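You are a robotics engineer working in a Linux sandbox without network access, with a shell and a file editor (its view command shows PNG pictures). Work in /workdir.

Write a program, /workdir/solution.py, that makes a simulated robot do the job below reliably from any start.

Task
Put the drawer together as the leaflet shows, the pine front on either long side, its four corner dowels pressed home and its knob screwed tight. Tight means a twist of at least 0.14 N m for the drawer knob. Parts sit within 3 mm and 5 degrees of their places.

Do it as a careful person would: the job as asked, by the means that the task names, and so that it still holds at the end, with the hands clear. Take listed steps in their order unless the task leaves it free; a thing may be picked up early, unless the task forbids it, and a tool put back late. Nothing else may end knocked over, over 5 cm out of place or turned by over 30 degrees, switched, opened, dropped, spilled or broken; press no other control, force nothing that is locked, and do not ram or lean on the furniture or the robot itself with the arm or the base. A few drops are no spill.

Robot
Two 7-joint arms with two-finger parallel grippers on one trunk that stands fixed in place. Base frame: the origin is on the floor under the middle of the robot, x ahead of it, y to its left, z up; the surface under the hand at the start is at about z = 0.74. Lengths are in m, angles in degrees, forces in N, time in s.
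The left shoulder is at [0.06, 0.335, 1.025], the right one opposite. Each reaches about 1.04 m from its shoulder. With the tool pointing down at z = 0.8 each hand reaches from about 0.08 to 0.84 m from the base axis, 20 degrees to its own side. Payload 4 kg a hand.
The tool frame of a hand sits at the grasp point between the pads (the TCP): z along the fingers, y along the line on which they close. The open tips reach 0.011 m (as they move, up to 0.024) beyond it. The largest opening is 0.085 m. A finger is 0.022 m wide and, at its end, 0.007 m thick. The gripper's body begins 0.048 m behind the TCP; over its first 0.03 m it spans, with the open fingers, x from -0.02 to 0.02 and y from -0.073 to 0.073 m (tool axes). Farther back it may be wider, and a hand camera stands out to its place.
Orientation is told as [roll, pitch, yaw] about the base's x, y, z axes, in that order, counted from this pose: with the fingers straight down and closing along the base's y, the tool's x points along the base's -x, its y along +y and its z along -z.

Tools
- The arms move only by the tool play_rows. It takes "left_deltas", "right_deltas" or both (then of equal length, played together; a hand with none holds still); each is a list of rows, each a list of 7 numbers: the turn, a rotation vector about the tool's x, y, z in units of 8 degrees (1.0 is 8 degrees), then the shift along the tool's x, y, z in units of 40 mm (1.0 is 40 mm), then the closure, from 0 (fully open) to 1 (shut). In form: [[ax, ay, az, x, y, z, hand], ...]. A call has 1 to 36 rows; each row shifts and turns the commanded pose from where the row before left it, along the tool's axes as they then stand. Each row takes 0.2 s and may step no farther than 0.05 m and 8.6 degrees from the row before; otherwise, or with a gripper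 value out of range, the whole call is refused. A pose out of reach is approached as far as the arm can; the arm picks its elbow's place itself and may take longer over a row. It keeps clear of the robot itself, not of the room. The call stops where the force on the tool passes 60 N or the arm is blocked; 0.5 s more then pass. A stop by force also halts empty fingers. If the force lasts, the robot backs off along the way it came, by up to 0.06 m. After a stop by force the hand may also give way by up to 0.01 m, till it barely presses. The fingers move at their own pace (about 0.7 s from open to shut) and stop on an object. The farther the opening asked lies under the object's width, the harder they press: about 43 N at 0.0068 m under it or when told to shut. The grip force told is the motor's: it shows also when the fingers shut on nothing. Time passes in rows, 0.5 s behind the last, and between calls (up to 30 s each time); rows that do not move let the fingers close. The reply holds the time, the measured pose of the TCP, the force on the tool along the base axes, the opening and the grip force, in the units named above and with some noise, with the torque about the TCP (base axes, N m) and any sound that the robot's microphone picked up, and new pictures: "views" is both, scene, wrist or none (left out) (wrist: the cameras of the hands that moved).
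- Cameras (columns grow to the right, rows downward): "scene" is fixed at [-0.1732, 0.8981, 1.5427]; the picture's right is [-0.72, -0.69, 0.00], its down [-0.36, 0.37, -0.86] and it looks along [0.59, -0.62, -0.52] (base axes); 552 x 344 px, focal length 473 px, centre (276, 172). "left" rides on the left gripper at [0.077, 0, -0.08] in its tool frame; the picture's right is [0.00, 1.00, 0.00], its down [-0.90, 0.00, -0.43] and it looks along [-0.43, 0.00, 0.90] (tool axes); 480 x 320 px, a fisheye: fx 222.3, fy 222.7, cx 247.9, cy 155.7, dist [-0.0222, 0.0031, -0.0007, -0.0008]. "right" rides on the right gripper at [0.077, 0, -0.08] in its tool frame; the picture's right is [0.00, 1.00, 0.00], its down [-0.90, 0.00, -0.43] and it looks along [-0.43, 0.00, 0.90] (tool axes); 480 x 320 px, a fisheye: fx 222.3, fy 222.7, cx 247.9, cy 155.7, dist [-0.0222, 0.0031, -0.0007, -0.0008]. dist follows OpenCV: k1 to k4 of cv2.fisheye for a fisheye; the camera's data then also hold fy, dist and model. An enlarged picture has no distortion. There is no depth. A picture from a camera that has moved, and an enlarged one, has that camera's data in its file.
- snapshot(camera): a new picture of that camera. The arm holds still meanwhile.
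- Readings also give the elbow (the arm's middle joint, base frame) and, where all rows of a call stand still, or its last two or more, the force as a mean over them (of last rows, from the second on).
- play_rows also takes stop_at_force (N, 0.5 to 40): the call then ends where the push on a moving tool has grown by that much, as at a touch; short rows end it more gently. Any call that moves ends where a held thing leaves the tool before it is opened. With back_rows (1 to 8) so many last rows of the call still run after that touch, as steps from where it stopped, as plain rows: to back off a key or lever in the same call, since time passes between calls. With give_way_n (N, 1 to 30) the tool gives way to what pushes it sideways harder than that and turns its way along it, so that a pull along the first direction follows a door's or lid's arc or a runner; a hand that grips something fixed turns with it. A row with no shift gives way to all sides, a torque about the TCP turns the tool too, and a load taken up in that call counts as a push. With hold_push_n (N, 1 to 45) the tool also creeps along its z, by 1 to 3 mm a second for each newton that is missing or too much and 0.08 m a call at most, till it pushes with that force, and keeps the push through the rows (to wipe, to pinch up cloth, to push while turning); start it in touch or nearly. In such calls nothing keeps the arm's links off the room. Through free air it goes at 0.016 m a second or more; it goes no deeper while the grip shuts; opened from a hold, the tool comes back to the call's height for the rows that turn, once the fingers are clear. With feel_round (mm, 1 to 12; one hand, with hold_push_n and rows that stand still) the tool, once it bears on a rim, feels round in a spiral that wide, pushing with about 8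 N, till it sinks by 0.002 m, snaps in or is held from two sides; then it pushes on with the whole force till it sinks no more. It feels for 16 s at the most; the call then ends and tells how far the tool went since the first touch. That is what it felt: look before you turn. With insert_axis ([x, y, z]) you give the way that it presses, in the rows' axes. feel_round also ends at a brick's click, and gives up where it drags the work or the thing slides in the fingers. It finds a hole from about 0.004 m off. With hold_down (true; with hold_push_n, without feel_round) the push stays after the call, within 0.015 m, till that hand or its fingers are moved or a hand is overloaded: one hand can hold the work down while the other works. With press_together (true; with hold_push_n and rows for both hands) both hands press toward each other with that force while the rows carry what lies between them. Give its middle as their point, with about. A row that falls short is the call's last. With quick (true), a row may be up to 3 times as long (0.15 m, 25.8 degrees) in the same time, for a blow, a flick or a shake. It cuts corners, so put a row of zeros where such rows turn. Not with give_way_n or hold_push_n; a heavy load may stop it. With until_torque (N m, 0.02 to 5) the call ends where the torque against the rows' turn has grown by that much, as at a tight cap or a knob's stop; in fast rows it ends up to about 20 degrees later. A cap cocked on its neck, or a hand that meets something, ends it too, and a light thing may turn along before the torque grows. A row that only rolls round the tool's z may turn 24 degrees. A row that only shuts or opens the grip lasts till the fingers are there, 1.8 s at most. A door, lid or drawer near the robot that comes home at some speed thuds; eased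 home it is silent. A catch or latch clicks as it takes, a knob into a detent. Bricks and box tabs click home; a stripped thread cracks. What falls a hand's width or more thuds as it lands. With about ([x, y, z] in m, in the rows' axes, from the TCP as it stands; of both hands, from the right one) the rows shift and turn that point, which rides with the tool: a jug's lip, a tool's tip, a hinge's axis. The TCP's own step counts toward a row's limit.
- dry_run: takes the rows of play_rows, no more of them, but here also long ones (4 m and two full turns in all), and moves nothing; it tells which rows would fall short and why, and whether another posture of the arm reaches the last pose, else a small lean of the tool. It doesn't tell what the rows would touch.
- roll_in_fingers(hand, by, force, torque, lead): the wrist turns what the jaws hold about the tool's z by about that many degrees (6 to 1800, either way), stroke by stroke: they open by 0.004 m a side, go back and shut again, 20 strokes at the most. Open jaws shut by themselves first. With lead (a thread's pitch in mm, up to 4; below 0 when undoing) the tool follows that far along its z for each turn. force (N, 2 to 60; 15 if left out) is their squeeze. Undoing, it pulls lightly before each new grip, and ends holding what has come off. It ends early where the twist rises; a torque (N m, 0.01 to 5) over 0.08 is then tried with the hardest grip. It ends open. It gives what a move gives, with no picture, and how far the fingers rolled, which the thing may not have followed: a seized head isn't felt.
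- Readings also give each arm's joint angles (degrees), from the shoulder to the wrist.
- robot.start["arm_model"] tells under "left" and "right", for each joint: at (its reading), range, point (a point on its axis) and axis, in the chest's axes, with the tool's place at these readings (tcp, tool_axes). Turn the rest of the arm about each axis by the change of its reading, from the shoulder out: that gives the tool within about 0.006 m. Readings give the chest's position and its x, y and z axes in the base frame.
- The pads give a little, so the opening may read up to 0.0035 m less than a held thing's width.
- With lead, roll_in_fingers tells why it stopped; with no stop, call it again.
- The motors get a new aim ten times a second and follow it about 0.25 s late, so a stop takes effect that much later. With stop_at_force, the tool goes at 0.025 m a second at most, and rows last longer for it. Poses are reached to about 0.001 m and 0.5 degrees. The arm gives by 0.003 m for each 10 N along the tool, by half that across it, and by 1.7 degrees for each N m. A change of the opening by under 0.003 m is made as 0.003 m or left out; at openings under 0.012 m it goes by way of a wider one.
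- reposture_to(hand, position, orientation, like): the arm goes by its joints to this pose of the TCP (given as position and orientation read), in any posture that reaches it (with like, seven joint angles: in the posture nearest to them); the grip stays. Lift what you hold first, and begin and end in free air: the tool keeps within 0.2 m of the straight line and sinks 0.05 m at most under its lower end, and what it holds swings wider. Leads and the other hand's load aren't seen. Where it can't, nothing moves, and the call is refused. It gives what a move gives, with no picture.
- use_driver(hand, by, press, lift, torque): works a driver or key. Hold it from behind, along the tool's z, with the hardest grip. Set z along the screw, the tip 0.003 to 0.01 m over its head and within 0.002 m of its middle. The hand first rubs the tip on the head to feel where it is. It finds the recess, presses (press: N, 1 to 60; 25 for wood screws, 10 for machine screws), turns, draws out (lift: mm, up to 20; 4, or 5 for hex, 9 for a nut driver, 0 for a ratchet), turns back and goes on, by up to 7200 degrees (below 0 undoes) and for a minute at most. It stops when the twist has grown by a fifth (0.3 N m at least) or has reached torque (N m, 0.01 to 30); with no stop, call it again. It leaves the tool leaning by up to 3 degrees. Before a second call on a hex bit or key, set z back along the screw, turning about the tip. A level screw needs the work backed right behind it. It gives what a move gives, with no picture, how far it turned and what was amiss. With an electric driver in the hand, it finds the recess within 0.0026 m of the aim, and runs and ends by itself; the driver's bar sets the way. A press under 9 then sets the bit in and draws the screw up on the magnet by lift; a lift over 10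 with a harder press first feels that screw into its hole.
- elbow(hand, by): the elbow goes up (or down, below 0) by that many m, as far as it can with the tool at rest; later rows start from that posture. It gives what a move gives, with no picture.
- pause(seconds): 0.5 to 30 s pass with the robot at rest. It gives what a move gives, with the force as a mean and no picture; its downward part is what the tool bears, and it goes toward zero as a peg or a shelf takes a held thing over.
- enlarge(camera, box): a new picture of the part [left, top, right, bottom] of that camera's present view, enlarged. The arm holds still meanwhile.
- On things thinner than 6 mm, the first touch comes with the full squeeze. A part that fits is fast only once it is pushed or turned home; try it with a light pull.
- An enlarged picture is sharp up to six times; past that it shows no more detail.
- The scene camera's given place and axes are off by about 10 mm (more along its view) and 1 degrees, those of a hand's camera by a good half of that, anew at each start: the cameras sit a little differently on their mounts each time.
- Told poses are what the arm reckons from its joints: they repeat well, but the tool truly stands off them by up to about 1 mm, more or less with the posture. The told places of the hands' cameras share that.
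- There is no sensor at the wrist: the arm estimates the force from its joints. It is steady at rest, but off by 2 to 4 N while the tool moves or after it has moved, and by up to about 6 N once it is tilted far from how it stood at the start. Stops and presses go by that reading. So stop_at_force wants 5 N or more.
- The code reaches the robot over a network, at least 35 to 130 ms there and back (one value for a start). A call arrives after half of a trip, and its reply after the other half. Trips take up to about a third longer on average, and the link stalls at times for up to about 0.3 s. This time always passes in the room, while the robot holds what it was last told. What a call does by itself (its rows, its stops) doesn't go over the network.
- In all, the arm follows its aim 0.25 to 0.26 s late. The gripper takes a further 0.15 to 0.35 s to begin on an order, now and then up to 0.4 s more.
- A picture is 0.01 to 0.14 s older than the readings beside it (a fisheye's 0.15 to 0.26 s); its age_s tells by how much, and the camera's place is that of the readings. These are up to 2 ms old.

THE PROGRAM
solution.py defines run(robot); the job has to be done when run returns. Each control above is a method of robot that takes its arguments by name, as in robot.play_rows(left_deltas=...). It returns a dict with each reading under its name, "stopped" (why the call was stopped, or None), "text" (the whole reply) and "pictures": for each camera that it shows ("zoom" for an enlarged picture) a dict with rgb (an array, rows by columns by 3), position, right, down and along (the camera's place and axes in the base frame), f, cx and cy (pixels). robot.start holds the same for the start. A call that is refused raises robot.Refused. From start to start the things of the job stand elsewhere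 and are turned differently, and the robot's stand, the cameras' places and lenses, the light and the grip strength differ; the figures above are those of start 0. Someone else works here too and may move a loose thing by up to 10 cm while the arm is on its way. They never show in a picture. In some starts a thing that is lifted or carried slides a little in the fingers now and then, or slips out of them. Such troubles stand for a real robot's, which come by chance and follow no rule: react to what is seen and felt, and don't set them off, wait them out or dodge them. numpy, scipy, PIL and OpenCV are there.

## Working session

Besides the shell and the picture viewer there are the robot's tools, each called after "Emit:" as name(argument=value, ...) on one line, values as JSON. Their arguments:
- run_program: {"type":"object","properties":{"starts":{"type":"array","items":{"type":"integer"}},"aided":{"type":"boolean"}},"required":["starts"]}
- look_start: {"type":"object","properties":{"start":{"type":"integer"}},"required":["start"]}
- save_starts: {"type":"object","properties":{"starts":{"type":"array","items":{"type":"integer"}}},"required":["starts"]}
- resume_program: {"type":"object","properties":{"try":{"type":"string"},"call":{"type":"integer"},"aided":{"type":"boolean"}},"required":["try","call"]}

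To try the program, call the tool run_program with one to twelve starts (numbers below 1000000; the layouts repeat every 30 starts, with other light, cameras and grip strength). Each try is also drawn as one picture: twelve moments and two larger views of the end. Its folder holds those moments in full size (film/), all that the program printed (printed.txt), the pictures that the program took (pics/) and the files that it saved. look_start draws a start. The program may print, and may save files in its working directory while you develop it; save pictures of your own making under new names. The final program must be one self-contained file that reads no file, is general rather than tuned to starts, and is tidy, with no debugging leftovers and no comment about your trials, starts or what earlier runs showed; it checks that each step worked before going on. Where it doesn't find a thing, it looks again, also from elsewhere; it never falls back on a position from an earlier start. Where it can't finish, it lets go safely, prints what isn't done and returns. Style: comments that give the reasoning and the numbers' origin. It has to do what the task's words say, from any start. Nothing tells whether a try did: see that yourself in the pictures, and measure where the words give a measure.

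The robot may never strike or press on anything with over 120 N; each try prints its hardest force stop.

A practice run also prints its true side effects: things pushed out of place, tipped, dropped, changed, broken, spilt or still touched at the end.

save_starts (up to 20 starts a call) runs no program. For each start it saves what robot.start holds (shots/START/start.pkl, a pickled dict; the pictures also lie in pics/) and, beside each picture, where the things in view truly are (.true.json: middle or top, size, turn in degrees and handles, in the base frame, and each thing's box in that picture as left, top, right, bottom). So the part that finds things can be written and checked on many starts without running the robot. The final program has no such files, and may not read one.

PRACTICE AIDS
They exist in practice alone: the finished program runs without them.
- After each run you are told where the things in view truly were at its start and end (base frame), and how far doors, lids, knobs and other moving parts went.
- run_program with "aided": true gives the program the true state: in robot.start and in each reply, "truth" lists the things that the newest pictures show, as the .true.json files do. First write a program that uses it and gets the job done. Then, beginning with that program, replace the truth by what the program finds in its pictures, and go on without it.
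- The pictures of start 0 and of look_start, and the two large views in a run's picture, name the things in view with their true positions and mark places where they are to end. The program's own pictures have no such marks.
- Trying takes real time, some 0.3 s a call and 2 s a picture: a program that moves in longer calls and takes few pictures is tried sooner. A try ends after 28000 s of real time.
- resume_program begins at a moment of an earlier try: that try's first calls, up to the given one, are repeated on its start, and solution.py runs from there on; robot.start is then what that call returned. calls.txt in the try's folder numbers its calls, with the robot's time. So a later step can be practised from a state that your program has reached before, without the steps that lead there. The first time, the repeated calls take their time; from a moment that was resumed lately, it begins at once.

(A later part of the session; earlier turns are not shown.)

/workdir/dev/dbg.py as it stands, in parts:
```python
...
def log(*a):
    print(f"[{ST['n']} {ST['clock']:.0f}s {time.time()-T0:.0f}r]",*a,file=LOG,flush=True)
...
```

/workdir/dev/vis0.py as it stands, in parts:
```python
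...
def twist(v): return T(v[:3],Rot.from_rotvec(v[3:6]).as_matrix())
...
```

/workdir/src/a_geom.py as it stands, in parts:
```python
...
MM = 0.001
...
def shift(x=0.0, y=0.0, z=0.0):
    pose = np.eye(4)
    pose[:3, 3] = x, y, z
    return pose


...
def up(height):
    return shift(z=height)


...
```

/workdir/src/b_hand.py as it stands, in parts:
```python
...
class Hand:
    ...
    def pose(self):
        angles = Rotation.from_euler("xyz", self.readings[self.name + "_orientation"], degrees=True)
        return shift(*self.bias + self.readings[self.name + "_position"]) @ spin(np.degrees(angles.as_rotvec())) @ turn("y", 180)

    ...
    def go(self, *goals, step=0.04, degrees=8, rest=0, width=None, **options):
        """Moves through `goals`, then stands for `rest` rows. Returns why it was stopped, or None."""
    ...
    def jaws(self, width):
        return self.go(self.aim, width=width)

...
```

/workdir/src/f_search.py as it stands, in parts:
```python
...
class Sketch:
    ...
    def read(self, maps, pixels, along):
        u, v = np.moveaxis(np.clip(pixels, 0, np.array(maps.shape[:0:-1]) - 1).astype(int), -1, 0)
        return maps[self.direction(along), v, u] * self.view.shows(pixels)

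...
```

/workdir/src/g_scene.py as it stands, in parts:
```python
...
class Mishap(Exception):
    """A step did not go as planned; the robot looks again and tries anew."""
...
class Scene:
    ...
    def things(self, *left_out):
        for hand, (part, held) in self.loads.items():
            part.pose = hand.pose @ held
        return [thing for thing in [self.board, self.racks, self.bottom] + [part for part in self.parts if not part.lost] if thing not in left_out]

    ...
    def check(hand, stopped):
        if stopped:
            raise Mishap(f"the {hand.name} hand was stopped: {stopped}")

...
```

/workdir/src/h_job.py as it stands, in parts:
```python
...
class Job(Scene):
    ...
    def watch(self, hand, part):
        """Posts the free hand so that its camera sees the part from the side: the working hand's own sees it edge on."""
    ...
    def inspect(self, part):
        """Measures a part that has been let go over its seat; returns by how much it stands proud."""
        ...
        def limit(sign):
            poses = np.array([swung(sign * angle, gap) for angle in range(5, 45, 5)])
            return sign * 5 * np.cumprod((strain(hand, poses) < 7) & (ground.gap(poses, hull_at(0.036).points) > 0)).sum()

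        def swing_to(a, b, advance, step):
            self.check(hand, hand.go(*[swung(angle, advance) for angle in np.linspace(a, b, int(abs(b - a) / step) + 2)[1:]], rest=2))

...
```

```bash
cd /workdir && cat src/h_job.py
```

```text
# ---------------------------------------------------------------- the job

def cheapest(choices):
    return min(choices, key=lambda choice: choice[0], default=None)


class Job(Scene):

    def prepare(self):
        board = self.find_bottom()
        for thing in (self.board, self.racks, self.bottom):
            thing.pose = board
        for part in self.parts:
            part.pose = board @ part.slot
        self.calibrate()
        for y in (-230, 0, 240):
            self.survey((board @ place(55, y, 0))[:3, 3], 0.17)

    def free_spot(self, y=0):
        """On the bare table between the board and the robot."""
        return (self.board.pose @ place(-190, y, -24))[:3, 3]

    # ---- taking

    def fetch(self, part):
        """Gets the part into a hand, in a grip by which it can go in; returns that grip's Choice."""
        shape, ground = part.shape, self.ground(part)
        here = Station([part.pose], ground, None)
        # Tilted by 20 degrees, a hand's camera sees both what it holds and where that goes.
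        there = Station([self.seat(part, part.release) @ twin for twin in shape.twins], ground, 50 if shape is KNOB else 20)
        direct, relay = cheapest(choice for hand in self.hands for choice in rank(hand, shape, [here, there])), None
        if isinstance(shape, Blocks) and (not direct or direct.cost > 12):
            spot = self.free_spot() + [0, 0, 0.08]
            relay = cheapest(plan for hand in self.hands for plan in handovers(hand, self.other(hand), shape, here, there, spot))
        if relay and (not direct or relay[0] + 4 < direct.cost):
            _, first, second, pose = relay
            self.pick(part, first)
            self.hand_over(part, first, second, pose)
            return second
        if direct:
            self.pick(part, direct)
            return direct
        self.turn_over(part, here)
        raise Mishap(f"the {part.name} had to be laid down for another grip")

    def turn_over(self, part, here):
        """Takes the part by any grip and lays it on the free table."""
        attitudes = [turn("y", tilt) for tilt in (0, 70)] if part.shape is KNOB else [turn("x", roll) for roll in (90, 270)] + [np.eye(4)] * (part.shape is not DOWEL)
        poses = np.array([shift(*self.free_spot(y)) @ turn("z", yaw) @ attitude for y in (-90, 90) for yaw in range(0, 360, 30) for attitude in attitudes])
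        poses[:, 2, 3] += 3 * MM - here.ground.gap(poses, part.shape.points)
        choice = cheapest(choice for hand in self.hands for choice in rank(hand, part.shape, [here, Station(poses, here.ground, None)], 1, 0.2))
        if not choice:
            raise Mishap(f"there is no room to grip the {part.name}")
        self.pick(part, choice)
        self.set_down(choice.hand, choice.tools[1])

    def reach_for(self, part, choice):
        hand, goal, before = choice.hand, choice.tools[0], part.pose
        back = way_in(goal)
        self.travel(hand, shift(*0.045 * back) @ goal, choice.width + 2 * choice.spares[0])
        # The part may have been moved since it was last seen.
        self.confirm(part, [self.look(hand, corners_of(part, 0.01))])
        off = shift(*part.middle - before[:3, 3])
        if part.lost or norm(off[:3, 3]) > 3.5 * MM:
            raise Mishap(f"the {part.name} has moved")
        goal, part.pose = off @ goal, off @ before
        self.check(hand, hand.settle(shift(*0.028 * back) @ goal, 0.1 * choice.spares[0]))
        if hand.go(goal, step=0.004, rest=1, stop_at_force=8) and norm(hand.miss(goal)[0]) > 2 * MM:
            hand.failures.append(goal)
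            raise Mishap("the fingers met something")
        self.grasp(hand, part, choice.width)

    def pick(self, part, choice):
        self.reach_for(part, choice)
        part.seated = False
        self.check(choice.hand, choice.hand.go(up(0.02) @ choice.hand.aim, step=0.01))

    def grasp(self, hand, part, width):
        opening = hand.width
        hand.jaws(0)
        # The pads give by up to 3.5 mm.
        if not -3.6 * MM < hand.width - width < 2 * MM:
            hand.failures.append(hand.pose)
            hand.jaws(opening)
            raise Mishap(f"the fingers did not get the {part.name}")
        held = inv(hand.pose) @ part.pose
        across = carry(held, part.shape.points)[:, 1]
        self.loads[hand] = part, shift(y=-(across.min() + across.max()) / 2) @ held       # the jaws centre it

    def hand_over(self, part, first, second, pose):
        giver, taker = first.hand, second.hand
        self.travel(giver, pose @ first.grip)
        self.things()
        self.travel(taker, part.pose @ second.grip @ up(-0.14), second.width + 0.02, yielding=False)
        try:
            for distance in (0.075, 0.045):
                self.check(taker, taker.go(part.pose @ second.grip @ up(-distance), rest=2))
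                self.sight(giver, [self.look(hand, corners_of(part, 0.01)) for hand in (taker, giver)])
            goal = part.pose @ second.grip
            if clash(giver.pose, first.width + 0.016, goal, hull_at(taker.width).points, 0.0):
                raise Mishap(f"the {part.name} has shifted too far to be handed over")
            self.check(taker, taker.settle(goal @ up(-0.04), 0.7 * MM))
            self.check(taker, taker.go(goal, step=0.004, rest=1, stop_at_force=10))
            self.grasp(taker, part, second.width)
        except Mishap:
            taker.go(taker.aim @ up(-0.12), step=0.02)
            self.park(taker)
            raise
        del self.loads[giver]
        giver.jaws(first.width + 0.016)
        self.check(giver, giver.go(giver.aim @ up(-0.12), step=0.02))
        self.park(giver)

    def sight(self, hand, views):
        """Measures anew how the part lies in the hand, where it can slide along the pads and pivot between them."""
        part, _ = self.loads[hand]
        others, frame = self.things(part), hand.pose @ up(tips(hand.width) - 0.01)
        self.still_held(hand)
        found = []
        for doubt, starts in (([3, 1.2, 3, 0.7, 2.5, 0.7], 80), ([7, 1.5, 7, 3, 8, 1.5], 400)):
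            pose = fit([part], others, views, frame, doubt, starts) @ part.pose
            found.append((evidence([part.at(pose)], others, views)[1], pose))
            if found[-1][0] > 0.65:
                break
        share, pose = max(found, key=lambda result: result[0])
        if share < 0.42:
            raise Mishap(f"the {part.name} is not in the fingers as it should be")
        part.pose, self.loads[hand] = pose, (part, inv(hand.pose) @ pose)

    @staticmethod
    def still_held(hand, stopped=None):
        if hand.width < 2 * MM or "left the tool" in (stopped or ""):
            raise Mishap(f"the part slipped out of the {hand.name} hand")

    # ---- putting in

    def watch(self, hand, part):
        """Posts the free hand so that its camera sees the part from the side: the working hand's own sees it edge on."""
        other, tool = self.other(hand), hand.aim
        ground = Ground(self.things(), self.board.pose)
        target = (part.middle + self.seat(part)[:3, 3]) / 2
        eyes = [target + distance * toward(azimuth, elevation) for distance in (0.24, 0.29) for azimuth in range(0, 360, 15) for elevation in (30, 40, 50)]
        poses, cost = vantages(other, target, eyes, ground)
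        sight = unit((poses @ CAMERA)[:, :3, 3] - target)
        cost += 8 * (1 - abs(sight @ tool[:3, 1])) ** 2 + 3 * norm(poses[:, :3, 3] - other.aim[:3, 3], axis=1)
        if part.shape is KNOB:      # the drawer would hide it
            cost += 20 * np.maximum(0.2 - sight @ self.seat(part)[:3, 2], 0)
        lowered = shift(*self.seat(part)[:3, 3] - part.middle) @ tool
        for pose in poses[np.argsort(cost)[:200]]:
            if not (any(clash(working, OPENING, pose, hull_at(OPENING).points, 0.04) for working in (tool, lowered, up(0.06) @ tool))
                    or self.course(other, pose, ground, OPENING)[1]):
                return self.travel(other, pose, OPENING, yielding=False, ground=ground)
        hand.failures.append(lowered)
        raise Mishap("there is no place to watch from")

    def close_ups(self, part):
        """Pictures of the part and its seat by both cameras, corrected by what they show of the drawer."""
        points = np.r_[corners_of(part, 0.012), corners_of(part.at(self.seat(part)), 0.012)]
        anchors = [thing for thing in self.drawer() if thing is not part]
        return self.register([self.look(hand, points) for hand in self.hands], anchors, self.things(*anchors))

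    def put_in(self, part, choice):
        """Brings the held part over its seat, lines it up by sight and lowers it by touch."""
        hand, axis = choice.hand, self.seat(part)[:3, 2]
        twin = inv(self.seat(part, part.release)) @ choice.tools[-1] @ inv(choice.grip)

        def tool(height):
            return self.seat(part, height) @ twin @ inv(self.loads[hand][1])

        def left_to_go():
            return (hand.pose @ self.loads[hand][1] - self.seat(part, part.release))[:3, 3] @ axis

        # A part may have slid by 6 mm and pivoted by 4 degrees, which is 14 mm at its end.
        self.travel(hand, tool(part.entry + 0.016))
        self.watch(hand, part)
        views = self.close_ups(part)
        self.sight(hand, views)
        if wrong_way_round(part, self.things(part), views):
            raise Mishap(f"the {part.name} is held the wrong way round")
        for _ in range(4):
            for _ in range(4):
                self.check(hand, hand.settle(tool(part.entry + 0.005), 0.7 * MM))
                held = self.loads[hand][1]
                self.sight(hand, self.close_ups(part))
                if np.ptp([carry(pose, part.shape.points[::7]) for pose in (held, self.loads[hand][1])], axis=0).max() < 2 * MM:
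                    break
            self.check(hand, hand.settle(tool(part.entry + 0.002), 0.35 * MM))
            for feel in (False, True):
                if feel:
                    self.still_held(hand, hand.go(hand.aim, rest=1, hold_push_n=8 if part.shape is KNOB else 14, feel_round=3,
                                                  insert_axis=(-axis @ hand.aim[:3, :3]).tolist()))
                    hand.aim = hand.pose
                depth = max(left_to_go(), 0) + 1.5 * MM
                self.still_held(hand, hand.go(shift(*-depth * axis) @ hand.aim, step=0.002, rest=1, stop_at_force=8))
                if left_to_go() > 1.2 * MM:     # it may be home all the same, if it has slid in the fingers
                    self.sight(hand, self.close_ups(part))
                if left_to_go() < 1.5 * MM:
                    return
            self.check(hand, hand.go(shift(*(part.entry - part.release + 0.005 - left_to_go()) * axis) @ hand.aim, step=0.01))
        hand.failures.append(choice.tools[-1])
        raise Mishap(f"the {part.name} does not go in")

    def let_go(self, hand, width):
        self.things()
        del self.loads[hand]
        hand.jaws(width)
        self.check(hand, hand.go(shift(*0.035 * way_in(hand.aim)) @ hand.aim, step=0.012, rest=2))

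    def entered(self, part):
        """Whether the part is on its way into its seat, so that pushing (or turning) alone can bring it home."""
        height = (inv(self.seat(part)) @ part.pose)[2, 3]
        return -2.5 * MM < height < part.entry - 2 * MM and self.off_seat(part, part.pose, height) < (3 * MM if isinstance(part.shape, Turned) else 3 * MM + height)

    def inspect(self, part):
        """Measures a part that has been let go over its seat; returns by how much it stands proud."""
        part.pose = self.seat(part, part.release / 2)
        views, others = self.close_ups(part), self.things(part)
        poses = [fit([part.at(pose)], others, views, pose, [1, 0.7, 3, 1, 1.5, 0.5], 40) @ pose
                 for pose in (self.seat(part, height) for height in np.arange(0, part.release + 0.009, 0.008))]
        share, part.pose = max(((evidence([part.at(pose)], others, views)[1], pose) for pose in poses), key=lambda result: result[0])
        if share < 0.42 or not self.entered(part):
            part.lost = True
            raise Mishap(f"the {part.name} is not in its place")
        return carry(inv(self.seat(part)) @ part.pose, part.shape.bounds * [1, 0, 0])[:, 2].max()

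    def over(self, hand, point):
        """The pose in which the shut fingertips stand upright on `point`, their broad side along the arm."""
        return aiming(point + [0, 0, tips(0)], heading(point - hand.shoulder))

    def press(self, hand, point, force):
        """Pushes straight down on `point`, in steps, until the force is reached or something snaps."""
        goal = self.over(hand, point)
        self.travel(hand, up(0.008) @ goal, 0.0)
        unloaded, hand.heard = hand.force[2], ""
        hand.go(up(-0.025) @ goal, step=0.002, stop_at_force=8)
        for _ in range(25):
            missing, off = force - (hand.force[2] - unloaded), hand.miss(goal)[0] * [1, 1, 0]
            if missing < 1.5 or "snap" in hand.heard or norm(off) > 7 * MM:
                break
            # The arm gives by 0.3 to 0.8 mm a newton, and as it gives the fingertips creep outward, which is taken back.
            if hand.go(shift(*-off) @ up(-np.clip(0.35 * MM * missing, MM, 6 * MM)) @ hand.aim, step=0.003, rest=1):
                break
        self.check(hand, hand.go(up(0.025) @ goal, step=0.01, rest=2))

    def push_home(self, hand, part):
        """Presses on the part until it is home: a dowel snaps in, the others are a loose fit."""
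        for _ in range(3):
            proud = self.inspect(part)
            if proud < (0.5 if part.shape is DOWEL else 1.3) * MM and (part.shape is not DOWEL or part.pressed):
                return
            top = carry(part.pose, part.shape.points)
            top = top[top[:, 2] > top[:, 2].max() - 0.5 * MM].mean(0)
            # Push fits take up to 45 N, the reading may be 6 N off, and the robot stops at 60 N.
            self.press(hand, top + 0.25 * (part.middle - top) * [1, 1, 0], 56 if part.shape is DOWEL else 18)
            part.pressed = True
            if "snap" in hand.heard:
                return
        if part.shape is not DOWEL and self.inspect(part) < 2 * MM:
            return
        part.jammed = part.shape is not DOWEL
        raise Mishap(f"the {part.name} is not home")

    def screw(self, hand, part):
        """Turns the knob by swinging the hand round the stud: 48 mm over the table, the hand cannot lie along it."""
        self.things()
        start, axis, ground = hand.aim, -self.seat(part)[:3, 2], self.ground(part)
        head, gap = carry(part.pose, [0, 0, 5.5 * MM]), max(0.0, (inv(self.seat(part)) @ part.pose)[2, 3])
        self.park(self.other(hand))

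        def swung(angle, advance):
            return shift(*advance * axis) @ about(head, spin(axis * angle)) @ start

        def limit(sign):
            poses = np.array([swung(sign * angle, gap) for angle in range(5, 45, 5)])
            return sign * 5 * np.cumprod((strain(hand, poses) < 7) & (ground.gap(poses, hull_at(0.036).points) > 0)).sum()

        def swing_to(a, b, advance, step):
            self.check(hand, hand.go(*[swung(angle, advance) for angle in np.linspace(a, b, int(abs(b - a) / step) + 2)[1:]], rest=2))

        low, high, turned, squeeze, twists = limit(-1), limit(1), 0, 2.5 * MM, []
        log("range", low, high, gap)
        swing_to(0, low, 1.0 * MM, 5)
        while turned < gap / (0.8 * MM) * 360 + 900:
            # The thread's pitch is 0.8 mm. The hand keeps a little ahead of it, and more so till it has caught.
            advance = min(turned / 360 * 0.8 * MM, gap) + (1.5 if turned < 100 else 0.7) * MM
            swing_to(low, high, advance, 5)
            turned += high - low
            loaded, width, grip = hand.moment @ axis, hand.width, hand.readings[hand.name + "_grasp_force"]
            self.loads.pop(hand, None)
            hand.go(hand.aim, width=0.034, rest=2)
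            twists.append(hand.moment @ axis - loaded)
            log("stroke", turned, round(loaded, 2), round(twists[-1], 2), round(width * 1e3, 1), grip, hand.force)
            if len(twists) > 2 and min(twists[-2:]) > 0.2:
                break
            swing_to(high, low, advance, 8)
            hand.jaws(0.026 - squeeze)
        swing_to(high, 0, advance, 8)
        self.check(hand, hand.go(shift(*-0.02 * axis) @ hand.aim, step=0.012, rest=2))
        self.watch(hand, part)
        self.inspect(part)

    # ---- the whole

    def install(self, part):
        if part.jammed or not self.entered(part):
            part.jammed = False
            choice = self.fetch(part)
            hand = choice.hand
            self.put_in(part, choice)
            if part.shape is not KNOB:
                self.let_go(hand, choice.width + 2 * choice.spares[-1])
        elif part.shape is KNOB:
            choice = cheapest(choice for hand in self.hands for choice in rank(hand, KNOB, [Station([part.pose], self.ground(part), 45)]))
            if not choice:
                raise Mishap("there is no room to grip the knob")
            hand = choice.hand
            self.reach_for(part, choice)
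        else:
            hand = min(self.hands, key=lambda hand: strain(hand, self.over(hand, part.middle)) + hand.shunned(self.over(hand, part.middle)))
            self.travel(hand, self.over(hand, part.middle + [0, 0, 0.05]), 0.04)
            self.watch(hand, part)
        if part.shape is KNOB:
            self.screw(hand, part)
        else:
            self.push_home(hand, part)
        part.pose, part.seated = self.seat(part), True

    def set_down(self, hand, goal):
        """Lowers what the hand holds at `goal` until it touches, and lets go."""
        self.travel(hand, up(0.012) @ goal)
        room = self.ground().gap(hand.aim, hull_at(hand.width + 0.012).points)[0]
        hand.go(up(-min(0.018, room - MM)) @ hand.aim, step=0.003, stop_at_force=6)
        part = self.loads[hand][0]
        self.let_go(hand, hand.width + 0.012)
        part.lost = True

    def put_aside(self, hand):
        """Sets what the hand holds on the free table, at the attitude that it has."""
        self.things()
        part, held = self.loads[hand]
        poses = np.array([shift(*self.free_spot(y)) @ turn("z", yaw) @ shift(*-part.middle) @ hand.aim for y in (-120, 0, 120) for yaw in range(0, 360, 20)])
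        poses[:, 2, 3] += 3 * MM - self.ground().gap(poses, np.r_[carry(held, part.shape.points), hull_at(hand.width + 0.012).points])
        self.set_down(hand, poses[(strain(hand, poses) + 20 * poses[:, 2, 3] + hand.shunned(poses)).argmin()])

    def free_hands(self):
        """Whatever a hand still holds is put aside, or else let go where it is; then the hands rise."""
        self.things()
        for hand in self.hands:
            hand.aim = hand.pose
            if hand in self.loads and hand.width > 2 * MM:
                try:
                    part = self.loads[hand][0]
                    if part.shape is not KNOB or not self.entered(part):
                        self.check(hand, hand.go(shift(*0.02 * self.seat(part)[:3, 2]) @ hand.aim, step=0.01))
                        self.put_aside(hand)
                except Mishap:
                    self.things()
                    hand.go(up(-0.08) @ hand.aim, step=0.005, stop_at_force=6) if hand.width > 2 * MM else None
            if hand in self.loads:
                self.loads.pop(hand)[0].lost = True
                if hand.width > 2 * MM:
                    hand.jaws(hand.width + 0.01)
            if hand.aim[2, 3] < self.bottom.middle[2] + 0.12:
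                hand.withdraw(0.06)

    def recover(self, part):
        """Finds out where things lie now: round where the part was, then farther and farther away."""
        self.free_hands()
        self.survey(np.r_[part.middle[:2], self.bottom.middle[2]], 0.11 if isinstance(part.shape, Turned) else 0.15)
        regions = [(self.board.pose @ place(x, y, 0))[:3, 3] for x in (-170, 70) for y in range(-440, 441, 220)]
        for centre in sorted(regions, key=lambda centre: norm(centre - part.middle)):
            if any(other.lost for other in self.parts):
                self.survey(centre, 0.17)

    def assemble(self):
        attempts = dict.fromkeys(self.parts, 0)
        while not all(part.seated for part in self.parts):
            part = next(part for part in self.parts if not part.seated)
            attempts[part] += 1
            if attempts[part] > 10:
                return
            try:
                if part.lost:
                    raise Mishap(f"the {part.name} has not been found")
                self.install(part)
                if all(other.seated for other in self.parts):
                    self.survey(self.bottom.middle, 0.14)
            except Mishap as mishap:
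                print(f"Trying again: {mishap}.")
                attempts[part] += 3 * part.lost
                try:
                    self.recover(part)
                except Mishap as further:
                    print(f"While looking again: {further}.")


def run(robot):
    job = Job(robot)
    try:
        job.prepare()
        job.assemble()
        job.free_hands()
        for hand in job.hands:
            job.park(hand)
    except Mishap as mishap:
        print(f"Stopped: {mishap}.")
    missing = [part.name for part in job.parts if not part.seated]
    print("Not done: " + ", ".join(missing) + "." if missing else "The drawer is assembled.")
```

```bash
cd /workdir && cat dev/dbg.py dev/show.py dev/lib.py dev/mock.py mk.sh; ls runs | tail -5
```

```text
import pickle,os,time,sys,traceback
np.set_printoptions(precision=1,suppress=True,linewidth=220)
LOG=open('log.txt','w'); T0=time.time(); ST=dict(n=0,clock=0,pic=0,truth=[],job=None,dumps=0)
def log(*a):
    print(f"[{ST['n']} {ST['clock']:.0f}s {time.time()-T0:.0f}r]",*a,file=LOG,flush=True)
_call=Hand.call
def call(self,control,**kw):
    j0,p0=self.joints,self.pose; r=_call(self,control,**kw); ST['n']+=1; ST['clock']=r.get('clock',ST['clock'])
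    if r.get('truth'): ST['truth']=r['truth']
    if r.get('stopped'): log('   stop',self.name,r['stopped'][:75],'F',self.force,'w',round(self.width*1e3,1))
    for l in r['text'].splitlines():
        if 'heard' in l or 'since the first' in l or 'out of reach' in l: log('   ',l.replace('out of reach, approached as far as the arm can','SHORT')[:150],*([self.joints.round()] if 'reach' in l else []))
    if control in('elbow','reposture_to'): log('   ',control,self.name,j0.round(),self.joints.round(),dp(self.pose,p0))
    if ST.get('forces') and control=='play_rows': ST['forces'].append(f'{self.pose[2,3]*1e3:.1f}:{self.force[0]:.0f},{self.force[1]:.0f},{self.force[2]:.0f}')
    return r
Hand.call=call
def dump(name,**kw):
    pickle.dump(kw,open(name+'.pkl','wb'))
def flat(v):
    return dict(picture=v.picture,camera=v.camera,tool=v.tool,name=v.name,hands=[(h.pose,h.shape.width) for h in v.hands],truth=[])
def dp(a,b):
    return np.r_[(a[:3,3]-b[:3,3])*1e3,spin_of(a@inv(b))]
def desc(P):
    return f"{P[:3,3]*1e3} x{np.round(P[:3,0]*100).astype(int)} z{np.round(P[:3,2]*100).astype(int)}"
def tdesc(h,P):
    s=h.split(P); return f"{h.name} {s[:3]*1e3} lean{s[3:5]} b{s[5+1]:.0f}"
def state(J): return [(t.name,t.pose,getattr(t,'lost',0),getattr(t,'seated',0)) for t in [J.board,J.racks,J.bottom]+J.parts]
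def keep(J,tag,views):
    ST['dumps']+=1; n=f"d{ST['dumps']:03d}_{tag}"; dump(n,views=[flat(v) for v in views],state=state(J),hands=[(h.mount,h.bias,h.closure,h.aim) for h in J.hands],loads={h.name:(p.name,H) for h,(p,H) in J.loads.items()}); return n
def wrapm(cls,name,before=None,after=None):
    f=getattr(cls,name)
    def g(self,*a,**k):
        c=before(self,*a,**k) if before else None
        try: r=f(self,*a,**k)
        except Mishap:
            if after: after(self,c,None,*a,**k)
            raise
        if after: after(self,c,r,*a,**k)
        return r
    setattr(cls,name,g)
_ev=evidence
def evidence(t,o,v):
    r=_ev(t,o,v); ST['ev']=np.round([r[0],r[1]*100]); return r
wrapm(Job,'install',lambda J,p:log('INSTALL',p.name,desc(p.pose)))
wrapm(Job,'recover',lambda J,p:log('RECOVER',p.name,repr(sys.exc_info()[1])))
wrapm(Job,'reach_for',lambda J,p,c:log(' pick',f'cost {c.cost:.1f} w{c.width*1e3:.0f}',np.array(c.spares)*1e3,'grip',desc(c.grip),'|',*[tdesc(c.hand,t) for t in c.tools]))
wrapm(Job,'hand_over',lambda J,p,a,b,P:log(' handover',f'cost {b.cost:.1f}','grip',desc(b.grip),'|',tdesc(a.hand,P@a.grip),tdesc(b.hand,P@b.grip),'|',tdesc(b.hand,b.tools[0])))
wrapm(Job,'grasp',None,lambda J,c,r,h,p,w:log('  grasp',round(h.width*1e3,1),h.force))
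wrapm(Job,'watch',None,lambda J,c,r,h,p:log('  watch',tdesc(J.other(h),J.other(h).aim)))
wrapm(Job,'sight',lambda J,h,*a:J.loads[h][1],lambda J,c,r,h,v,*a:log('  sight',dp(inv(h.pose)@J.loads[h][0].pose,c),ST['ev'],'rel seat',dp(J.loads[h][0].pose,J.seat(J.loads[h][0]))[:3],keep(J,'sight',v)))
wrapm(Job,'let_go',lambda J,h,w:log('  let go',dp(h.pose@J.loads[h][1],J.seat(J.loads[h][0]))[:3],h.force))
def cu(J,c,r,p): ST['cu']=r
wrapm(Job,'close_ups',None,cu)
wrapm(Job,'inspect',None,lambda J,c,r,p:log('  inspect',r and round(r*1e3,1),dp(p.pose,J.seat(p)),np.round(_ev([p],J.things(p),ST['cu']),2).tolist(),keep(J,'inspect',ST['cu'])))
wrapm(Job,'press',lambda *a:ST.update(forces=['']),lambda J,c,r,h,*a:log('  pressed',h.heard,*ST.pop('forces'),h.joints.round()))
wrapm(Job,'calibrate',None,lambda J,c,r:log('cal',desc(J.bottom.pose),heading(J.bottom.pose[:3,0]),J.hands[0].bias*1e3))
wrapm(Job,'unwind',lambda J,h,g:log('  UNWIND',tdesc(h,g),dp(h.pose,g),h.joints.round(),round(strain(h,g),1)))
def cf(J,c,r,p,v):
    if p.lost or len(v)==1 or abs(dp(p.pose,c)).max()>1.2 or ST['ev'][1]<68: log('  confirm',p.name,'LOST'*p.lost,dp(p.pose,c),ST['ev'],keep(J,'confirm',v) if p.lost and len(v)==1 else '')
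wrapm(Job,'confirm',lambda J,p,v:p.pose,cf)
def sk(J,P,v): return keep(J,'seek',v) if P else None
wrapm(Job,'seek',sk,lambda J,c,r,P,v:[log('  seek',p.name,'NOT FOUND' if p.lost else (desc(p.pose),np.round(_ev([p],J.things(p),v),2).tolist()),c) for p in P])
wrapm(Job,'survey',lambda J,c,*a:log(' survey',c*1e3))
def rg(J,c,r,v,*a):
    d=np.array([dp(b.camera,a.camera) for a,b in zip(v,r)])
    if abs(d[:,:3]).max()>2 or abs(d[:,3:]).max()>.4: log('  register',*d)
wrapm(Job,'register',None,rg)
_ww=wrong_way_round
def wrong_way_round(p,o,v):
    if isinstance(p.shape,Blocks): log('  flips',np.array([e*(s-.5) for e,s in (_ev([p.at(p.pose@f)],o,v) for f in FLIPS)]))
    return _ww(p,o,v)
wrapm(Job,'set_down',lambda J,h,g:log(' set down',tdesc(h,g)))
_run=run
def run(robot):
    try: _run(robot)
    except Exception: log(traceback.format_exc()); print(traceback.format_exc()[-600:])
    log('END')

def resume(robot,run_,tag,done):
    """a Job with the calibration and state stored by an earlier try"""
    robot.start['pictures']={n:robot.snapshot(camera=n)['pictures'][n] for n in('left','right')}
    J=Job(robot); d=pickle.load(open(glob.glob(f'/workdir/runs/{run_}/{tag}*.pkl')[0],'rb'))
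    for t,(n,p,l,s) in zip([J.board,J.racks,J.bottom]+J.parts,d['state']): t.pose=p; t.lost=l; t.seated=s
    for h,(m,b,c,a) in zip(J.hands,d.get('hands',[])): h.mount,h.bias,h.closure,h.aim=m,b,c,a
    for n,(p,H) in d.get('loads',{}).items(): J.loads[J.hands[n=='right']]=([q for q in J.parts if q.name==p][0],H)
    return J,d
import glob
# python3 dev/show.py RUN d001[:name] ...  overlays of the stored state on the stored views
exec(open('/workdir/dev/lib.py').read())
def load(run,tag):
    f=glob.glob(f'/workdir/runs/{run}/{tag}*.pkl')[0]; d=loadv(f); W=world(np.eye(4))
    for t,(n,p,l,s) in zip(W,d['state']): t.pose=p; t.lost=l; t.seated=s
    return d['views'],W
if __name__=='__main__' and 'show' in sys.argv[0]:
    ims=[]; sc=float(sys.argv[2])
    for a in sys.argv[3:]:
        tag,_,nm=a.partition(':'); V,W=load(sys.argv[1],tag); W=[t for t in W if not t.lost]
        T=[t for t in W if nm in t.name]; O=[t for t in W if t not in T]
        ims+=[draw(v,T,O,sc,.85) if T else cv2.resize(v.picture['rgb'][:,:,::-1],None,fx=sc,fy=sc) for v in V]
    grid(ims,int(1650/480/sc))
import glob,pickle,time,json,sys
for f in sorted(glob.glob('/workdir/src/*.py')): exec(compile(open(f).read(),f,'exec'))
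np.set_printoptions(precision=2,suppress=True,linewidth=200)
def draw(view,things,others,scale=1.5,gamma=.7):
    im=cv2.resize((255*(view.image[:,:,::-1]/255)**gamma).astype(np.uint8),None,fx=scale,fy=scale,interpolation=cv2.INTER_CUBIC)
    e=Edges(view,things,others); z=np.zeros(len(e.weight))
    if len(z):
        a=agreement(z,*e.measure(z+3),z+1)[0]
        for m,t,k,w in zip(e.middle,e.along,a,e.weight):
            p,q=[tuple(int(x) for x in ((m+s*t)*scale-.5)*16) for s in(-.3,.3)]
            cv2.line(im,p,q,(0,255,0) if k>.5 else (255,128,0) if w<.3 else (0,0,255),1,cv2.LINE_AA,4)
    return im
def grid(ims,cols,out='/workdir/pics/m1.png'):
    H=max(i.shape[0] for i in ims);W=max(i.shape[1] for i in ims)
    ims=[cv2.copyMakeBorder(i,0,H-i.shape[0],0,W-i.shape[1],0) for i in ims]
    while len(ims)%cols: ims.append(np.zeros_like(ims[0]))
    cv2.imwrite(out,np.vstack([np.hstack(ims[i:i+cols]) for i in range(0,len(ims),cols)]))
def dp(a,b):
    return np.r_[(a[:3,3]-b[:3,3])*1e3,spin_of(a@inv(b))]
def unflat(d):
    v=View.__new__(View); v.picture=d['picture']; v.camera=d['camera']; v.tool=d['tool']; v.name=d['name']; v.truth=d['truth']
    v.image=v.picture['rgb'].astype(np.float32); v.hands=[Thing('h',hull_at(w),p) for p,w in d['hands']]; return v
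def loadv(f):
    d=pickle.load(open(f,'rb')); d['views']=[unflat(v) for v in d['views']]; return d
def world(D,truth=()):
    P=kit()
    for p in P:
        p.pose=D@p.slot
        for t in truth:
            if p.name in('trough','knob','back') and p.name in t['name']: p.pose=shift(*t['centre'])@turn('z',t['yaw'])
    return [Thing('board',BOARD,D),Thing('racks',RACKS,D),Thing('bottom',BOTTOM,D)]+P
# kinematic stand-in for crash tests:  python3 dev/mock.py [start]
import sys,os,pickle,json
os.makedirs('/tmp/mock',exist_ok=True); os.chdir('/tmp/mock')
exec(compile(open('/workdir/solution.py').read(),'/workdir/solution.py','exec'))
class Mock:
    class Refused(Exception): pass
    def __init__(s,n):
        s.start=pickle.load(open(f'/workdir/shots/{n}/start.pkl','rb')); s.r={k:v for k,v in s.start.items() if k!='pictures'}
        s.pose={h:Hand(None,s.r,h).pose for h in('left','right')}; s.w={h:.085 for h in s.pose}; s.held={}; s.n=0; s.heard=''
        T=[t for c in ('left','right','scene') for t in json.load(open(f'/workdir/shots/{n}/pics/000_{c}.true.json'))['things']]
        l=max([t['centre'] for t in T if 'long' in t['name']],key=lambda c:c[1]); s.D=D=shift(l[0]-.055,l[1]+.16,.764)
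        s.parts=kit()
        for p in s.parts:
            p.pose=D@p.slot
            for t in T:
                if p.name in('trough','knob','back') and p.name in t['name']: p.pose=shift(*t['centre'])@turn('z',t['yaw'])
        s.fixed=[Thing('b',BOARD,D),Thing('r',RACKS,D),Thing('bo',BOTTOM,D)]; s.drops=[int(a) for a in sys.argv[2:]]; s.carries=0
    def reply(s,stopped=None,pictures={}):
        for h,P in s.pose.items():
            s.r[h+'_position']=list(P[:3,3]); s.r[h+'_orientation']=list(Rotation.from_matrix((P@turn('y',180))[:3,:3]).as_euler('xyz',degrees=True)); s.r[h+'_width']=s.w[h]
            s.r[h+"_grasp_force"]=43.*(h in s.held); s.r[h+"_elbow"]=[0,0,2]; s.r[h+"_joint angles"]=[0]*7
            if h in s.held: s.held[h][0].pose=P@s.held[h][1]
        s.n+=1; s.r['clock']+=.6
        return dict(s.r,stopped=stopped,text='heard: snap' if s.w['left']*s.w['right']==0 else '',pictures=pictures)
    def play_rows(s,left_deltas=None,right_deltas=None,**kw):
        for h,rows in(('left',left_deltas),('right',right_deltas)):
            assert rows is None or 1<=len(rows)<=36
            for r in rows or []:
                assert norm(r[:3])*8<=8.6 and norm(r[3:6])*.04<=.05,r
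                s.pose[h]=s.pose[h]@shift(*np.array(r[3:6])*.04)@spin(np.array(r[:3])*8); s.r['clock']+=.2; w=.085*(1-r[6])
                if h in s.held:
                    p,H=s.held[h]; p.pose=s.pose[h]@H
                    if w>s.w[h]+.001:
                        del s.held[h]
                        if not s.held: s.fall(p)
                    else:
                        s.carries+=1
                        if s.carries in s.drops and len(s.held)==1:
                            del s.held[h]; s.w[h]=0; p.pose=shift(*p.middle)@turn('z',heading(p.pose[:3,0]))@turn('x',80); s.fall(p); print('MOCK drop',p.name)
                            return s.reply('the held thing left the tool')
                        continue
                if w<s.w[h]:
                    for p in s.parts:
                        q=carry(inv(s.pose[h])@p.pose,p.shape.points); q=q[(abs(q[:,0])<.011)&(q[:,2]<tips(w))&(q[:,2]>-.014)&(abs(q[:,1])<s.w[h]/2)]
                        if len(q) and np.ptp(q[:,1])>w: w=np.ptp(q[:,1]); s.held[h]=(p,shift(y=-(q[:,1].max()+q[:,1].min())/2)@inv(s.pose[h])@p.pose)
                s.w[h]=w
        return s.reply()
    def fall(s,p):
        S=s.D@p.seat
        if norm((p.middle-S[:3,3])[:2])<.006 and p.middle[2]-S[2,3]<.03 and abs(p.pose[:3,2]@S[:3,2])>.99: p.pose=up(S[2,3]-p.middle[2])@p.pose; return
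        p.pose=up(-Ground(s.fixed+[q for q in s.parts if q is not p],s.D).gap(p.pose,p.shape.points)[0])@p.pose
    def reposture_to(s,**k): raise s.Refused()
    def dry_run(s,**k): return s.reply()
    def rays(s,h,u,v):
        L=s.start['pictures'][h]; x,y=(u-L['cx'])/L['f'],(v-L['cy'])/L['fy']; d=np.hypot(x,y)+1e-9; t=d
        for _ in range(4): t=d/np.polyval([*L['dist'][::-1],1],t*t)
        return np.stack([np.sin(t)*x/d,np.sin(t)*y/d,np.cos(t)],-1)
    def shoot(s,h,R,rays,lens,key):
        C=s.pose[h]@CAMERA@R; things=s.fixed+[p for p in s.parts]; stand=[]
        for t in things:
            if isinstance(t.shape,Turned):
                b=[box([2*r,.52*r,.001],z=z) for z,r in zip(t.shape.levels,t.shape.radii)][::1 if t.shape is KNOB else 99]
                sh=Hull(0); sh.boxes=np.array(b if t.shape is KNOB else [box([.0058,.0016,.043])]); sh.pegs=np.zeros((0,2,3)); sh.stuff=t.shape.stuff
                stand+=[Thing('',sh,t.pose@turn('z',a)) for a in range(0,180,30)]
            else: stand.append(t)
        stand+=[Thing('',hull_at(s.w[k]),s.pose[k]) for k in s.pose]
        d,who,f=cast(stand,C[:3,3],rays.reshape(-1,3)@C[:3,:3].T)
        col=dict(wood=(220,178,122),pine=(245,200,120),board=(100,78,68),rack=(125,130,115),walnut=(130,72,48),yellow=(230,190,65),hand=(45,45,45),table=(105,130,150))
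        im=np.array([col[t.shape.stuff] for t in stand]+[col['table']],float)[who]*np.where((who>=0)&f.any(1),.55+.45*abs(f[:,2])+.1*abs(f[:,0]),1)[:,None]
        im=cv2.GaussianBlur(im.reshape(*rays.shape),None,.8)+np.random.normal(size=rays.shape)*2
        return s.reply(pictures={key:dict(lens,rgb=im.clip(0,255).astype(np.uint8),position=C[:3,3],right=C[:3,0],down=C[:3,1],along=C[:3,2])})
    def snapshot(s,camera):
        v,u=np.mgrid[:320,:480]+.5; return s.shoot(camera,np.eye(4),s.rays(camera,u,v),s.start['pictures'][camera],camera)
    def enlarge(s,camera,box):
        l,t,r,b=box; assert 0<=l<r<=480 and 0<=t<b<=320,box
        R=spin(swing([0,0,1],s.rays(camera,np.array((l+r)/2),np.array((t+b)/2)))); f=240/np.tan((r-l)/2/222.); v,u=np.mgrid[:480,:480]+.5
        return s.shoot(camera,R,unit(np.stack([u-240,v-240,u*0+f],-1)),dict(f=f,cx=240.,cy=240.),'zoom')
m=Mock(int(sys.argv[1]) if sys.argv[1:] else 1)
try: run(m)
finally:
    print('calls',m.n,'clock',round(m.r['clock']),'off',{p.name:round(norm(p.middle-(m.D@p.seat)[:3,3])*1e3,1) for p in m.parts if norm(p.middle-(m.D@p.seat)[:3,3])>.001})
#!/bin/bash
cd /workdir; cat src/*.py "$@" > solution.py; python3 -c "exec(open('solution.py').read().replace(\"open('log.txt','w')\",'None'))"
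027_start27
028_start1
029_start1
030_start1
031_start1
```

```bash
cd /workdir && python3 - <<'EOF'
s=open('src/h_job.py').read()
a=s.index('        low, high, turned, squeeze, twists = limit(-1)')
b=s.index('    # ---- the whole')
s=s[:a]+'''        def twist():
            return (hand.moment + np.cross(hand.pose[:3, 3] - head, hand.force)) @ axis

        low, high, turned, twists = limit(-1), limit(1), 0, [0.0]
        log("range", low, high, gap)
        if high - low < 30:
            hand.failures.append(start)
            raise Mishap("there is no room to turn the knob")
        swing_to(0, low, 1.0 * MM, 5)
        needed = gap / PITCH * 360
        while min(twists[-2:]) < 0.2 and turned < needed + 900:
            # The hand keeps a little ahead of the thread, and more so till that has caught.
            advance = min(turned / 360 * PITCH, gap) + (1.5 if turned < 100 else 0.7) * MM
            # The pads slip at about 0.3 N m with this squeeze, which spares the thread; a weak grip needs more.
            hand.jaws((23.5 if turned < needed + 400 else 22) * MM)
            if hand.readings[hand.name + "_grasp_force"] < 4:
                raise Mishap("the knob is not between the fingers")
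            swing_to(low, high, advance, 5)
            turned, loaded = turned + high - low, twist()
            dbg = hand.moment @ axis, hand.force, hand.width * 1e3, hand.readings[hand.name + "_grasp_force"]
            self.loads.pop(hand, None)
            hand.go(hand.aim, width=0.034, rest=2)
            twists.append(twist() - loaded)
            log("stroke", turned, round(twists[-1], 2), round(hand.moment @ axis - dbg[0], 2), dbg[1] - hand.force, round(dbg[2], 1), dbg[3])
            swing_to(high, low, advance, 8)
        swing_to(low, 0, advance, 8)
        self.check(hand, hand.go(shift(*-0.02 * axis) @ hand.aim, step=0.012, rest=2))
        self.watch(hand, part)
        proud = self.inspect(part)
        if proud > 1.5 * MM or min(twists[-2:]) < 0.2:
            part.jammed = proud > max(gap - 0.7 * MM, 3.5 * MM)       # the thread has not caught
            raise Mishap("the knob is not tight")

'''+s[b:]
s=s.replace('''def cheapest(choices):''','''PITCH = 0.8 * MM      # of the knob's thread, from how far it advances in a turn


def cheapest(choices):''')
s=s.replace('''                    self.things()
                    hand.go(up(-0.08) @ hand.aim, step=0.005, stop_at_force=6) if hand.width > 2 * MM else None
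''','''                    if hand.width > 2 * MM:
                        hand.go(up(-0.08) @ hand.aim, step=0.005, stop_at_force=6)
                    self.things()
''')
open('src/h_job.py','w').write(s)
EOF
./mk.sh dev/dbg.py
```

```text
(no output)
```

Emit:
run_program(starts=[1,6], aided=true)

```text
start 1: the program ran to its end; ended at 1091 s after 588 calls; force stops 0; side effects: none; picture: runs/032_start1/film.png
truly, at the start (base frame, m): drawer side middle [0.75, 0.375, 0.782], turned -90.0 degrees; drawer side middle [0.75, 0.327, 0.782], turned 90.0 degrees; drawer back middle [0.67, -0.18, 0.782], turned 0.0 degrees; pine drawer front middle [0.67, -0.25, 0.779], turned 0.0 degrees; long divider middle [0.67, -0.1, 0.78], turned 0.0 degrees; long divider middle [0.67, -0.138, 0.78], turned 0.0 degrees; short divider middle [0.585, 0.375, 0.78], turned -90.0 degrees; short divider middle [0.585, 0.337, 0.78], turned -90.0 degrees; short divider middle [0.585, 0.299, 0.78], turned -90.0 degrees; short divider middle [0.585, 0.261, 0.78], turned -90.0 degrees; pencil trough middle [0.757, 0.038, 0.764], turned 88.0 degrees; drawer knob middle [0.589, 0.229, 0.767], turned 77.0 degrees; drawer bottom middle [0.615, 0.06, 0.764], turned -90.0 degrees; drawer board middle [0.67, 0.06, 0.756], turned -90.0 degrees
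truly, at the end (base frame, m): drawer side middle [0.615, 0.169, 0.788], turned -90.0 degrees; drawer side middle [0.615, -0.05, 0.788], turned 90.0 degrees; drawer back middle [0.679, 0.059, 0.788], turned 90.0 degrees; pine drawer front middle [0.545, 0.059, 0.788], turned -90.0 degrees; long divider middle [0.645, 0.059, 0.786], turned 90.0 degrees; long divider middle [0.585, 0.059, 0.786], turned 90.0 degrees; short divider middle [0.615, 0.135, 0.786], turned -90.0 degrees; short divider middle [0.615, 0.085, 0.786], turned -90.0 degrees; short divider middle [0.615, 0.033, 0.786], turned -90.0 degrees; short divider middle [0.615, -0.017, 0.786], turned -90.0 degrees; pencil trough middle [0.615, 0.059, 0.801], turned -90.0 degrees; drawer knob middle [0.426, 0.148, 0.752], turned 78.0 degrees; walnut dowel middle [0.551, 0.168, 0.792], turned -168.0 degrees; walnut dowel middle [0.551, -0.05, 0.792], turned 173.0 degrees
Trying again: the left hand was stopped: left hand out of reach, approached as far as the arm can: row 6 (row 6: joint 4 at its end (1 is at the shoulder); short by 0.01 m and 1.0 degrees).
Trying again: the knob had to be laid down for another grip.
Trying again: the knob has moved.
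Trying again: the knob has moved.
Not done: knob.

start 6: the program ran to its end; ended at 1139 s after 629 calls; force stops 0; side effects: none; picture: runs/032_start6/film.png
truly, at the start (base frame, m): drawer side middle [0.75, 0.325, 0.782], turned -90.0 degrees; drawer side middle [0.75, 0.277, 0.782], turned 90.0 degrees; drawer back middle [0.67, -0.23, 0.782], turned 0.0 degrees; pine drawer front middle [0.67, -0.3, 0.779], turned 0.0 degrees; long divider middle [0.67, -0.15, 0.78], turned 0.0 degrees; long divider middle [0.67, -0.188, 0.78], turned 0.0 degrees; short divider middle [0.585, 0.325, 0.78], turned -90.0 degrees; short divider middle [0.585, 0.287, 0.78], turned -90.0 degrees; short divider middle [0.585, 0.249, 0.78], turned -90.0 degrees; short divider middle [0.585, 0.211, 0.78], turned -90.0 degrees; pencil trough middle [0.796, 0.04, 0.764], turned 93.0 degrees; drawer knob middle [0.545, 0.17, 0.767], turned -90.0 degrees; walnut dowel middle [0.715, 0.222, 0.78], turned -90.0 degrees; drawer bottom middle [0.615, 0.01, 0.764], turned -90.0 degrees; drawer board middle [0.67, 0.01, 0.756], turned -90.0 degrees
truly, at the end (base frame, m): drawer side middle [0.616, 0.119, 0.788], turned -90.0 degrees; drawer side middle [0.616, -0.099, 0.788], turned 90.0 degrees; drawer back middle [0.68, 0.009, 0.788], turned 90.0 degrees; pine drawer front middle [0.546, 0.009, 0.788], turned -90.0 degrees; long divider middle [0.646, 0.009, 0.786], turned 90.0 degrees; long divider middle [0.586, 0.009, 0.786], turned 90.0 degrees; short divider middle [0.616, 0.085, 0.786], turned -90.0 degrees; short divider middle [0.616, 0.035, 0.786], turned -90.0 degrees; short divider middle [0.616, -0.017, 0.786], turned -90.0 degrees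; short divider middle [0.616, -0.067, 0.786], turned -90.0 degrees; pencil trough middle [0.616, 0.009, 0.801], turned 90.0 degrees; drawer knob middle [0.545, 0.17, 0.767], turned -90.0 degrees; walnut dowel middle [0.551, 0.118, 0.792], turned -165.0 degrees; walnut dowel middle [0.679, 0.119, 0.792], turned -171.0 degrees; walnut dowel middle [0.552, -0.1, 0.792], turned -178.0 degrees
Trying again: the left arm cannot get there.
Trying again: there is no room to grip the knob.
Trying again: there is no room to grip the knob.
Trying again: there is no room to grip the knob.
Trying again: there is no room to grip the knob.
Trying again: there is no room to grip the knob.
Trying again: there is no room to grip the knob.
Trying again: there is no room to grip the knob.
Trying again: there is no room to grip the knob.
Trying again: there is no room to grip the knob.
Trying again: there is no room to grip the knob.
Not done: knob.
```

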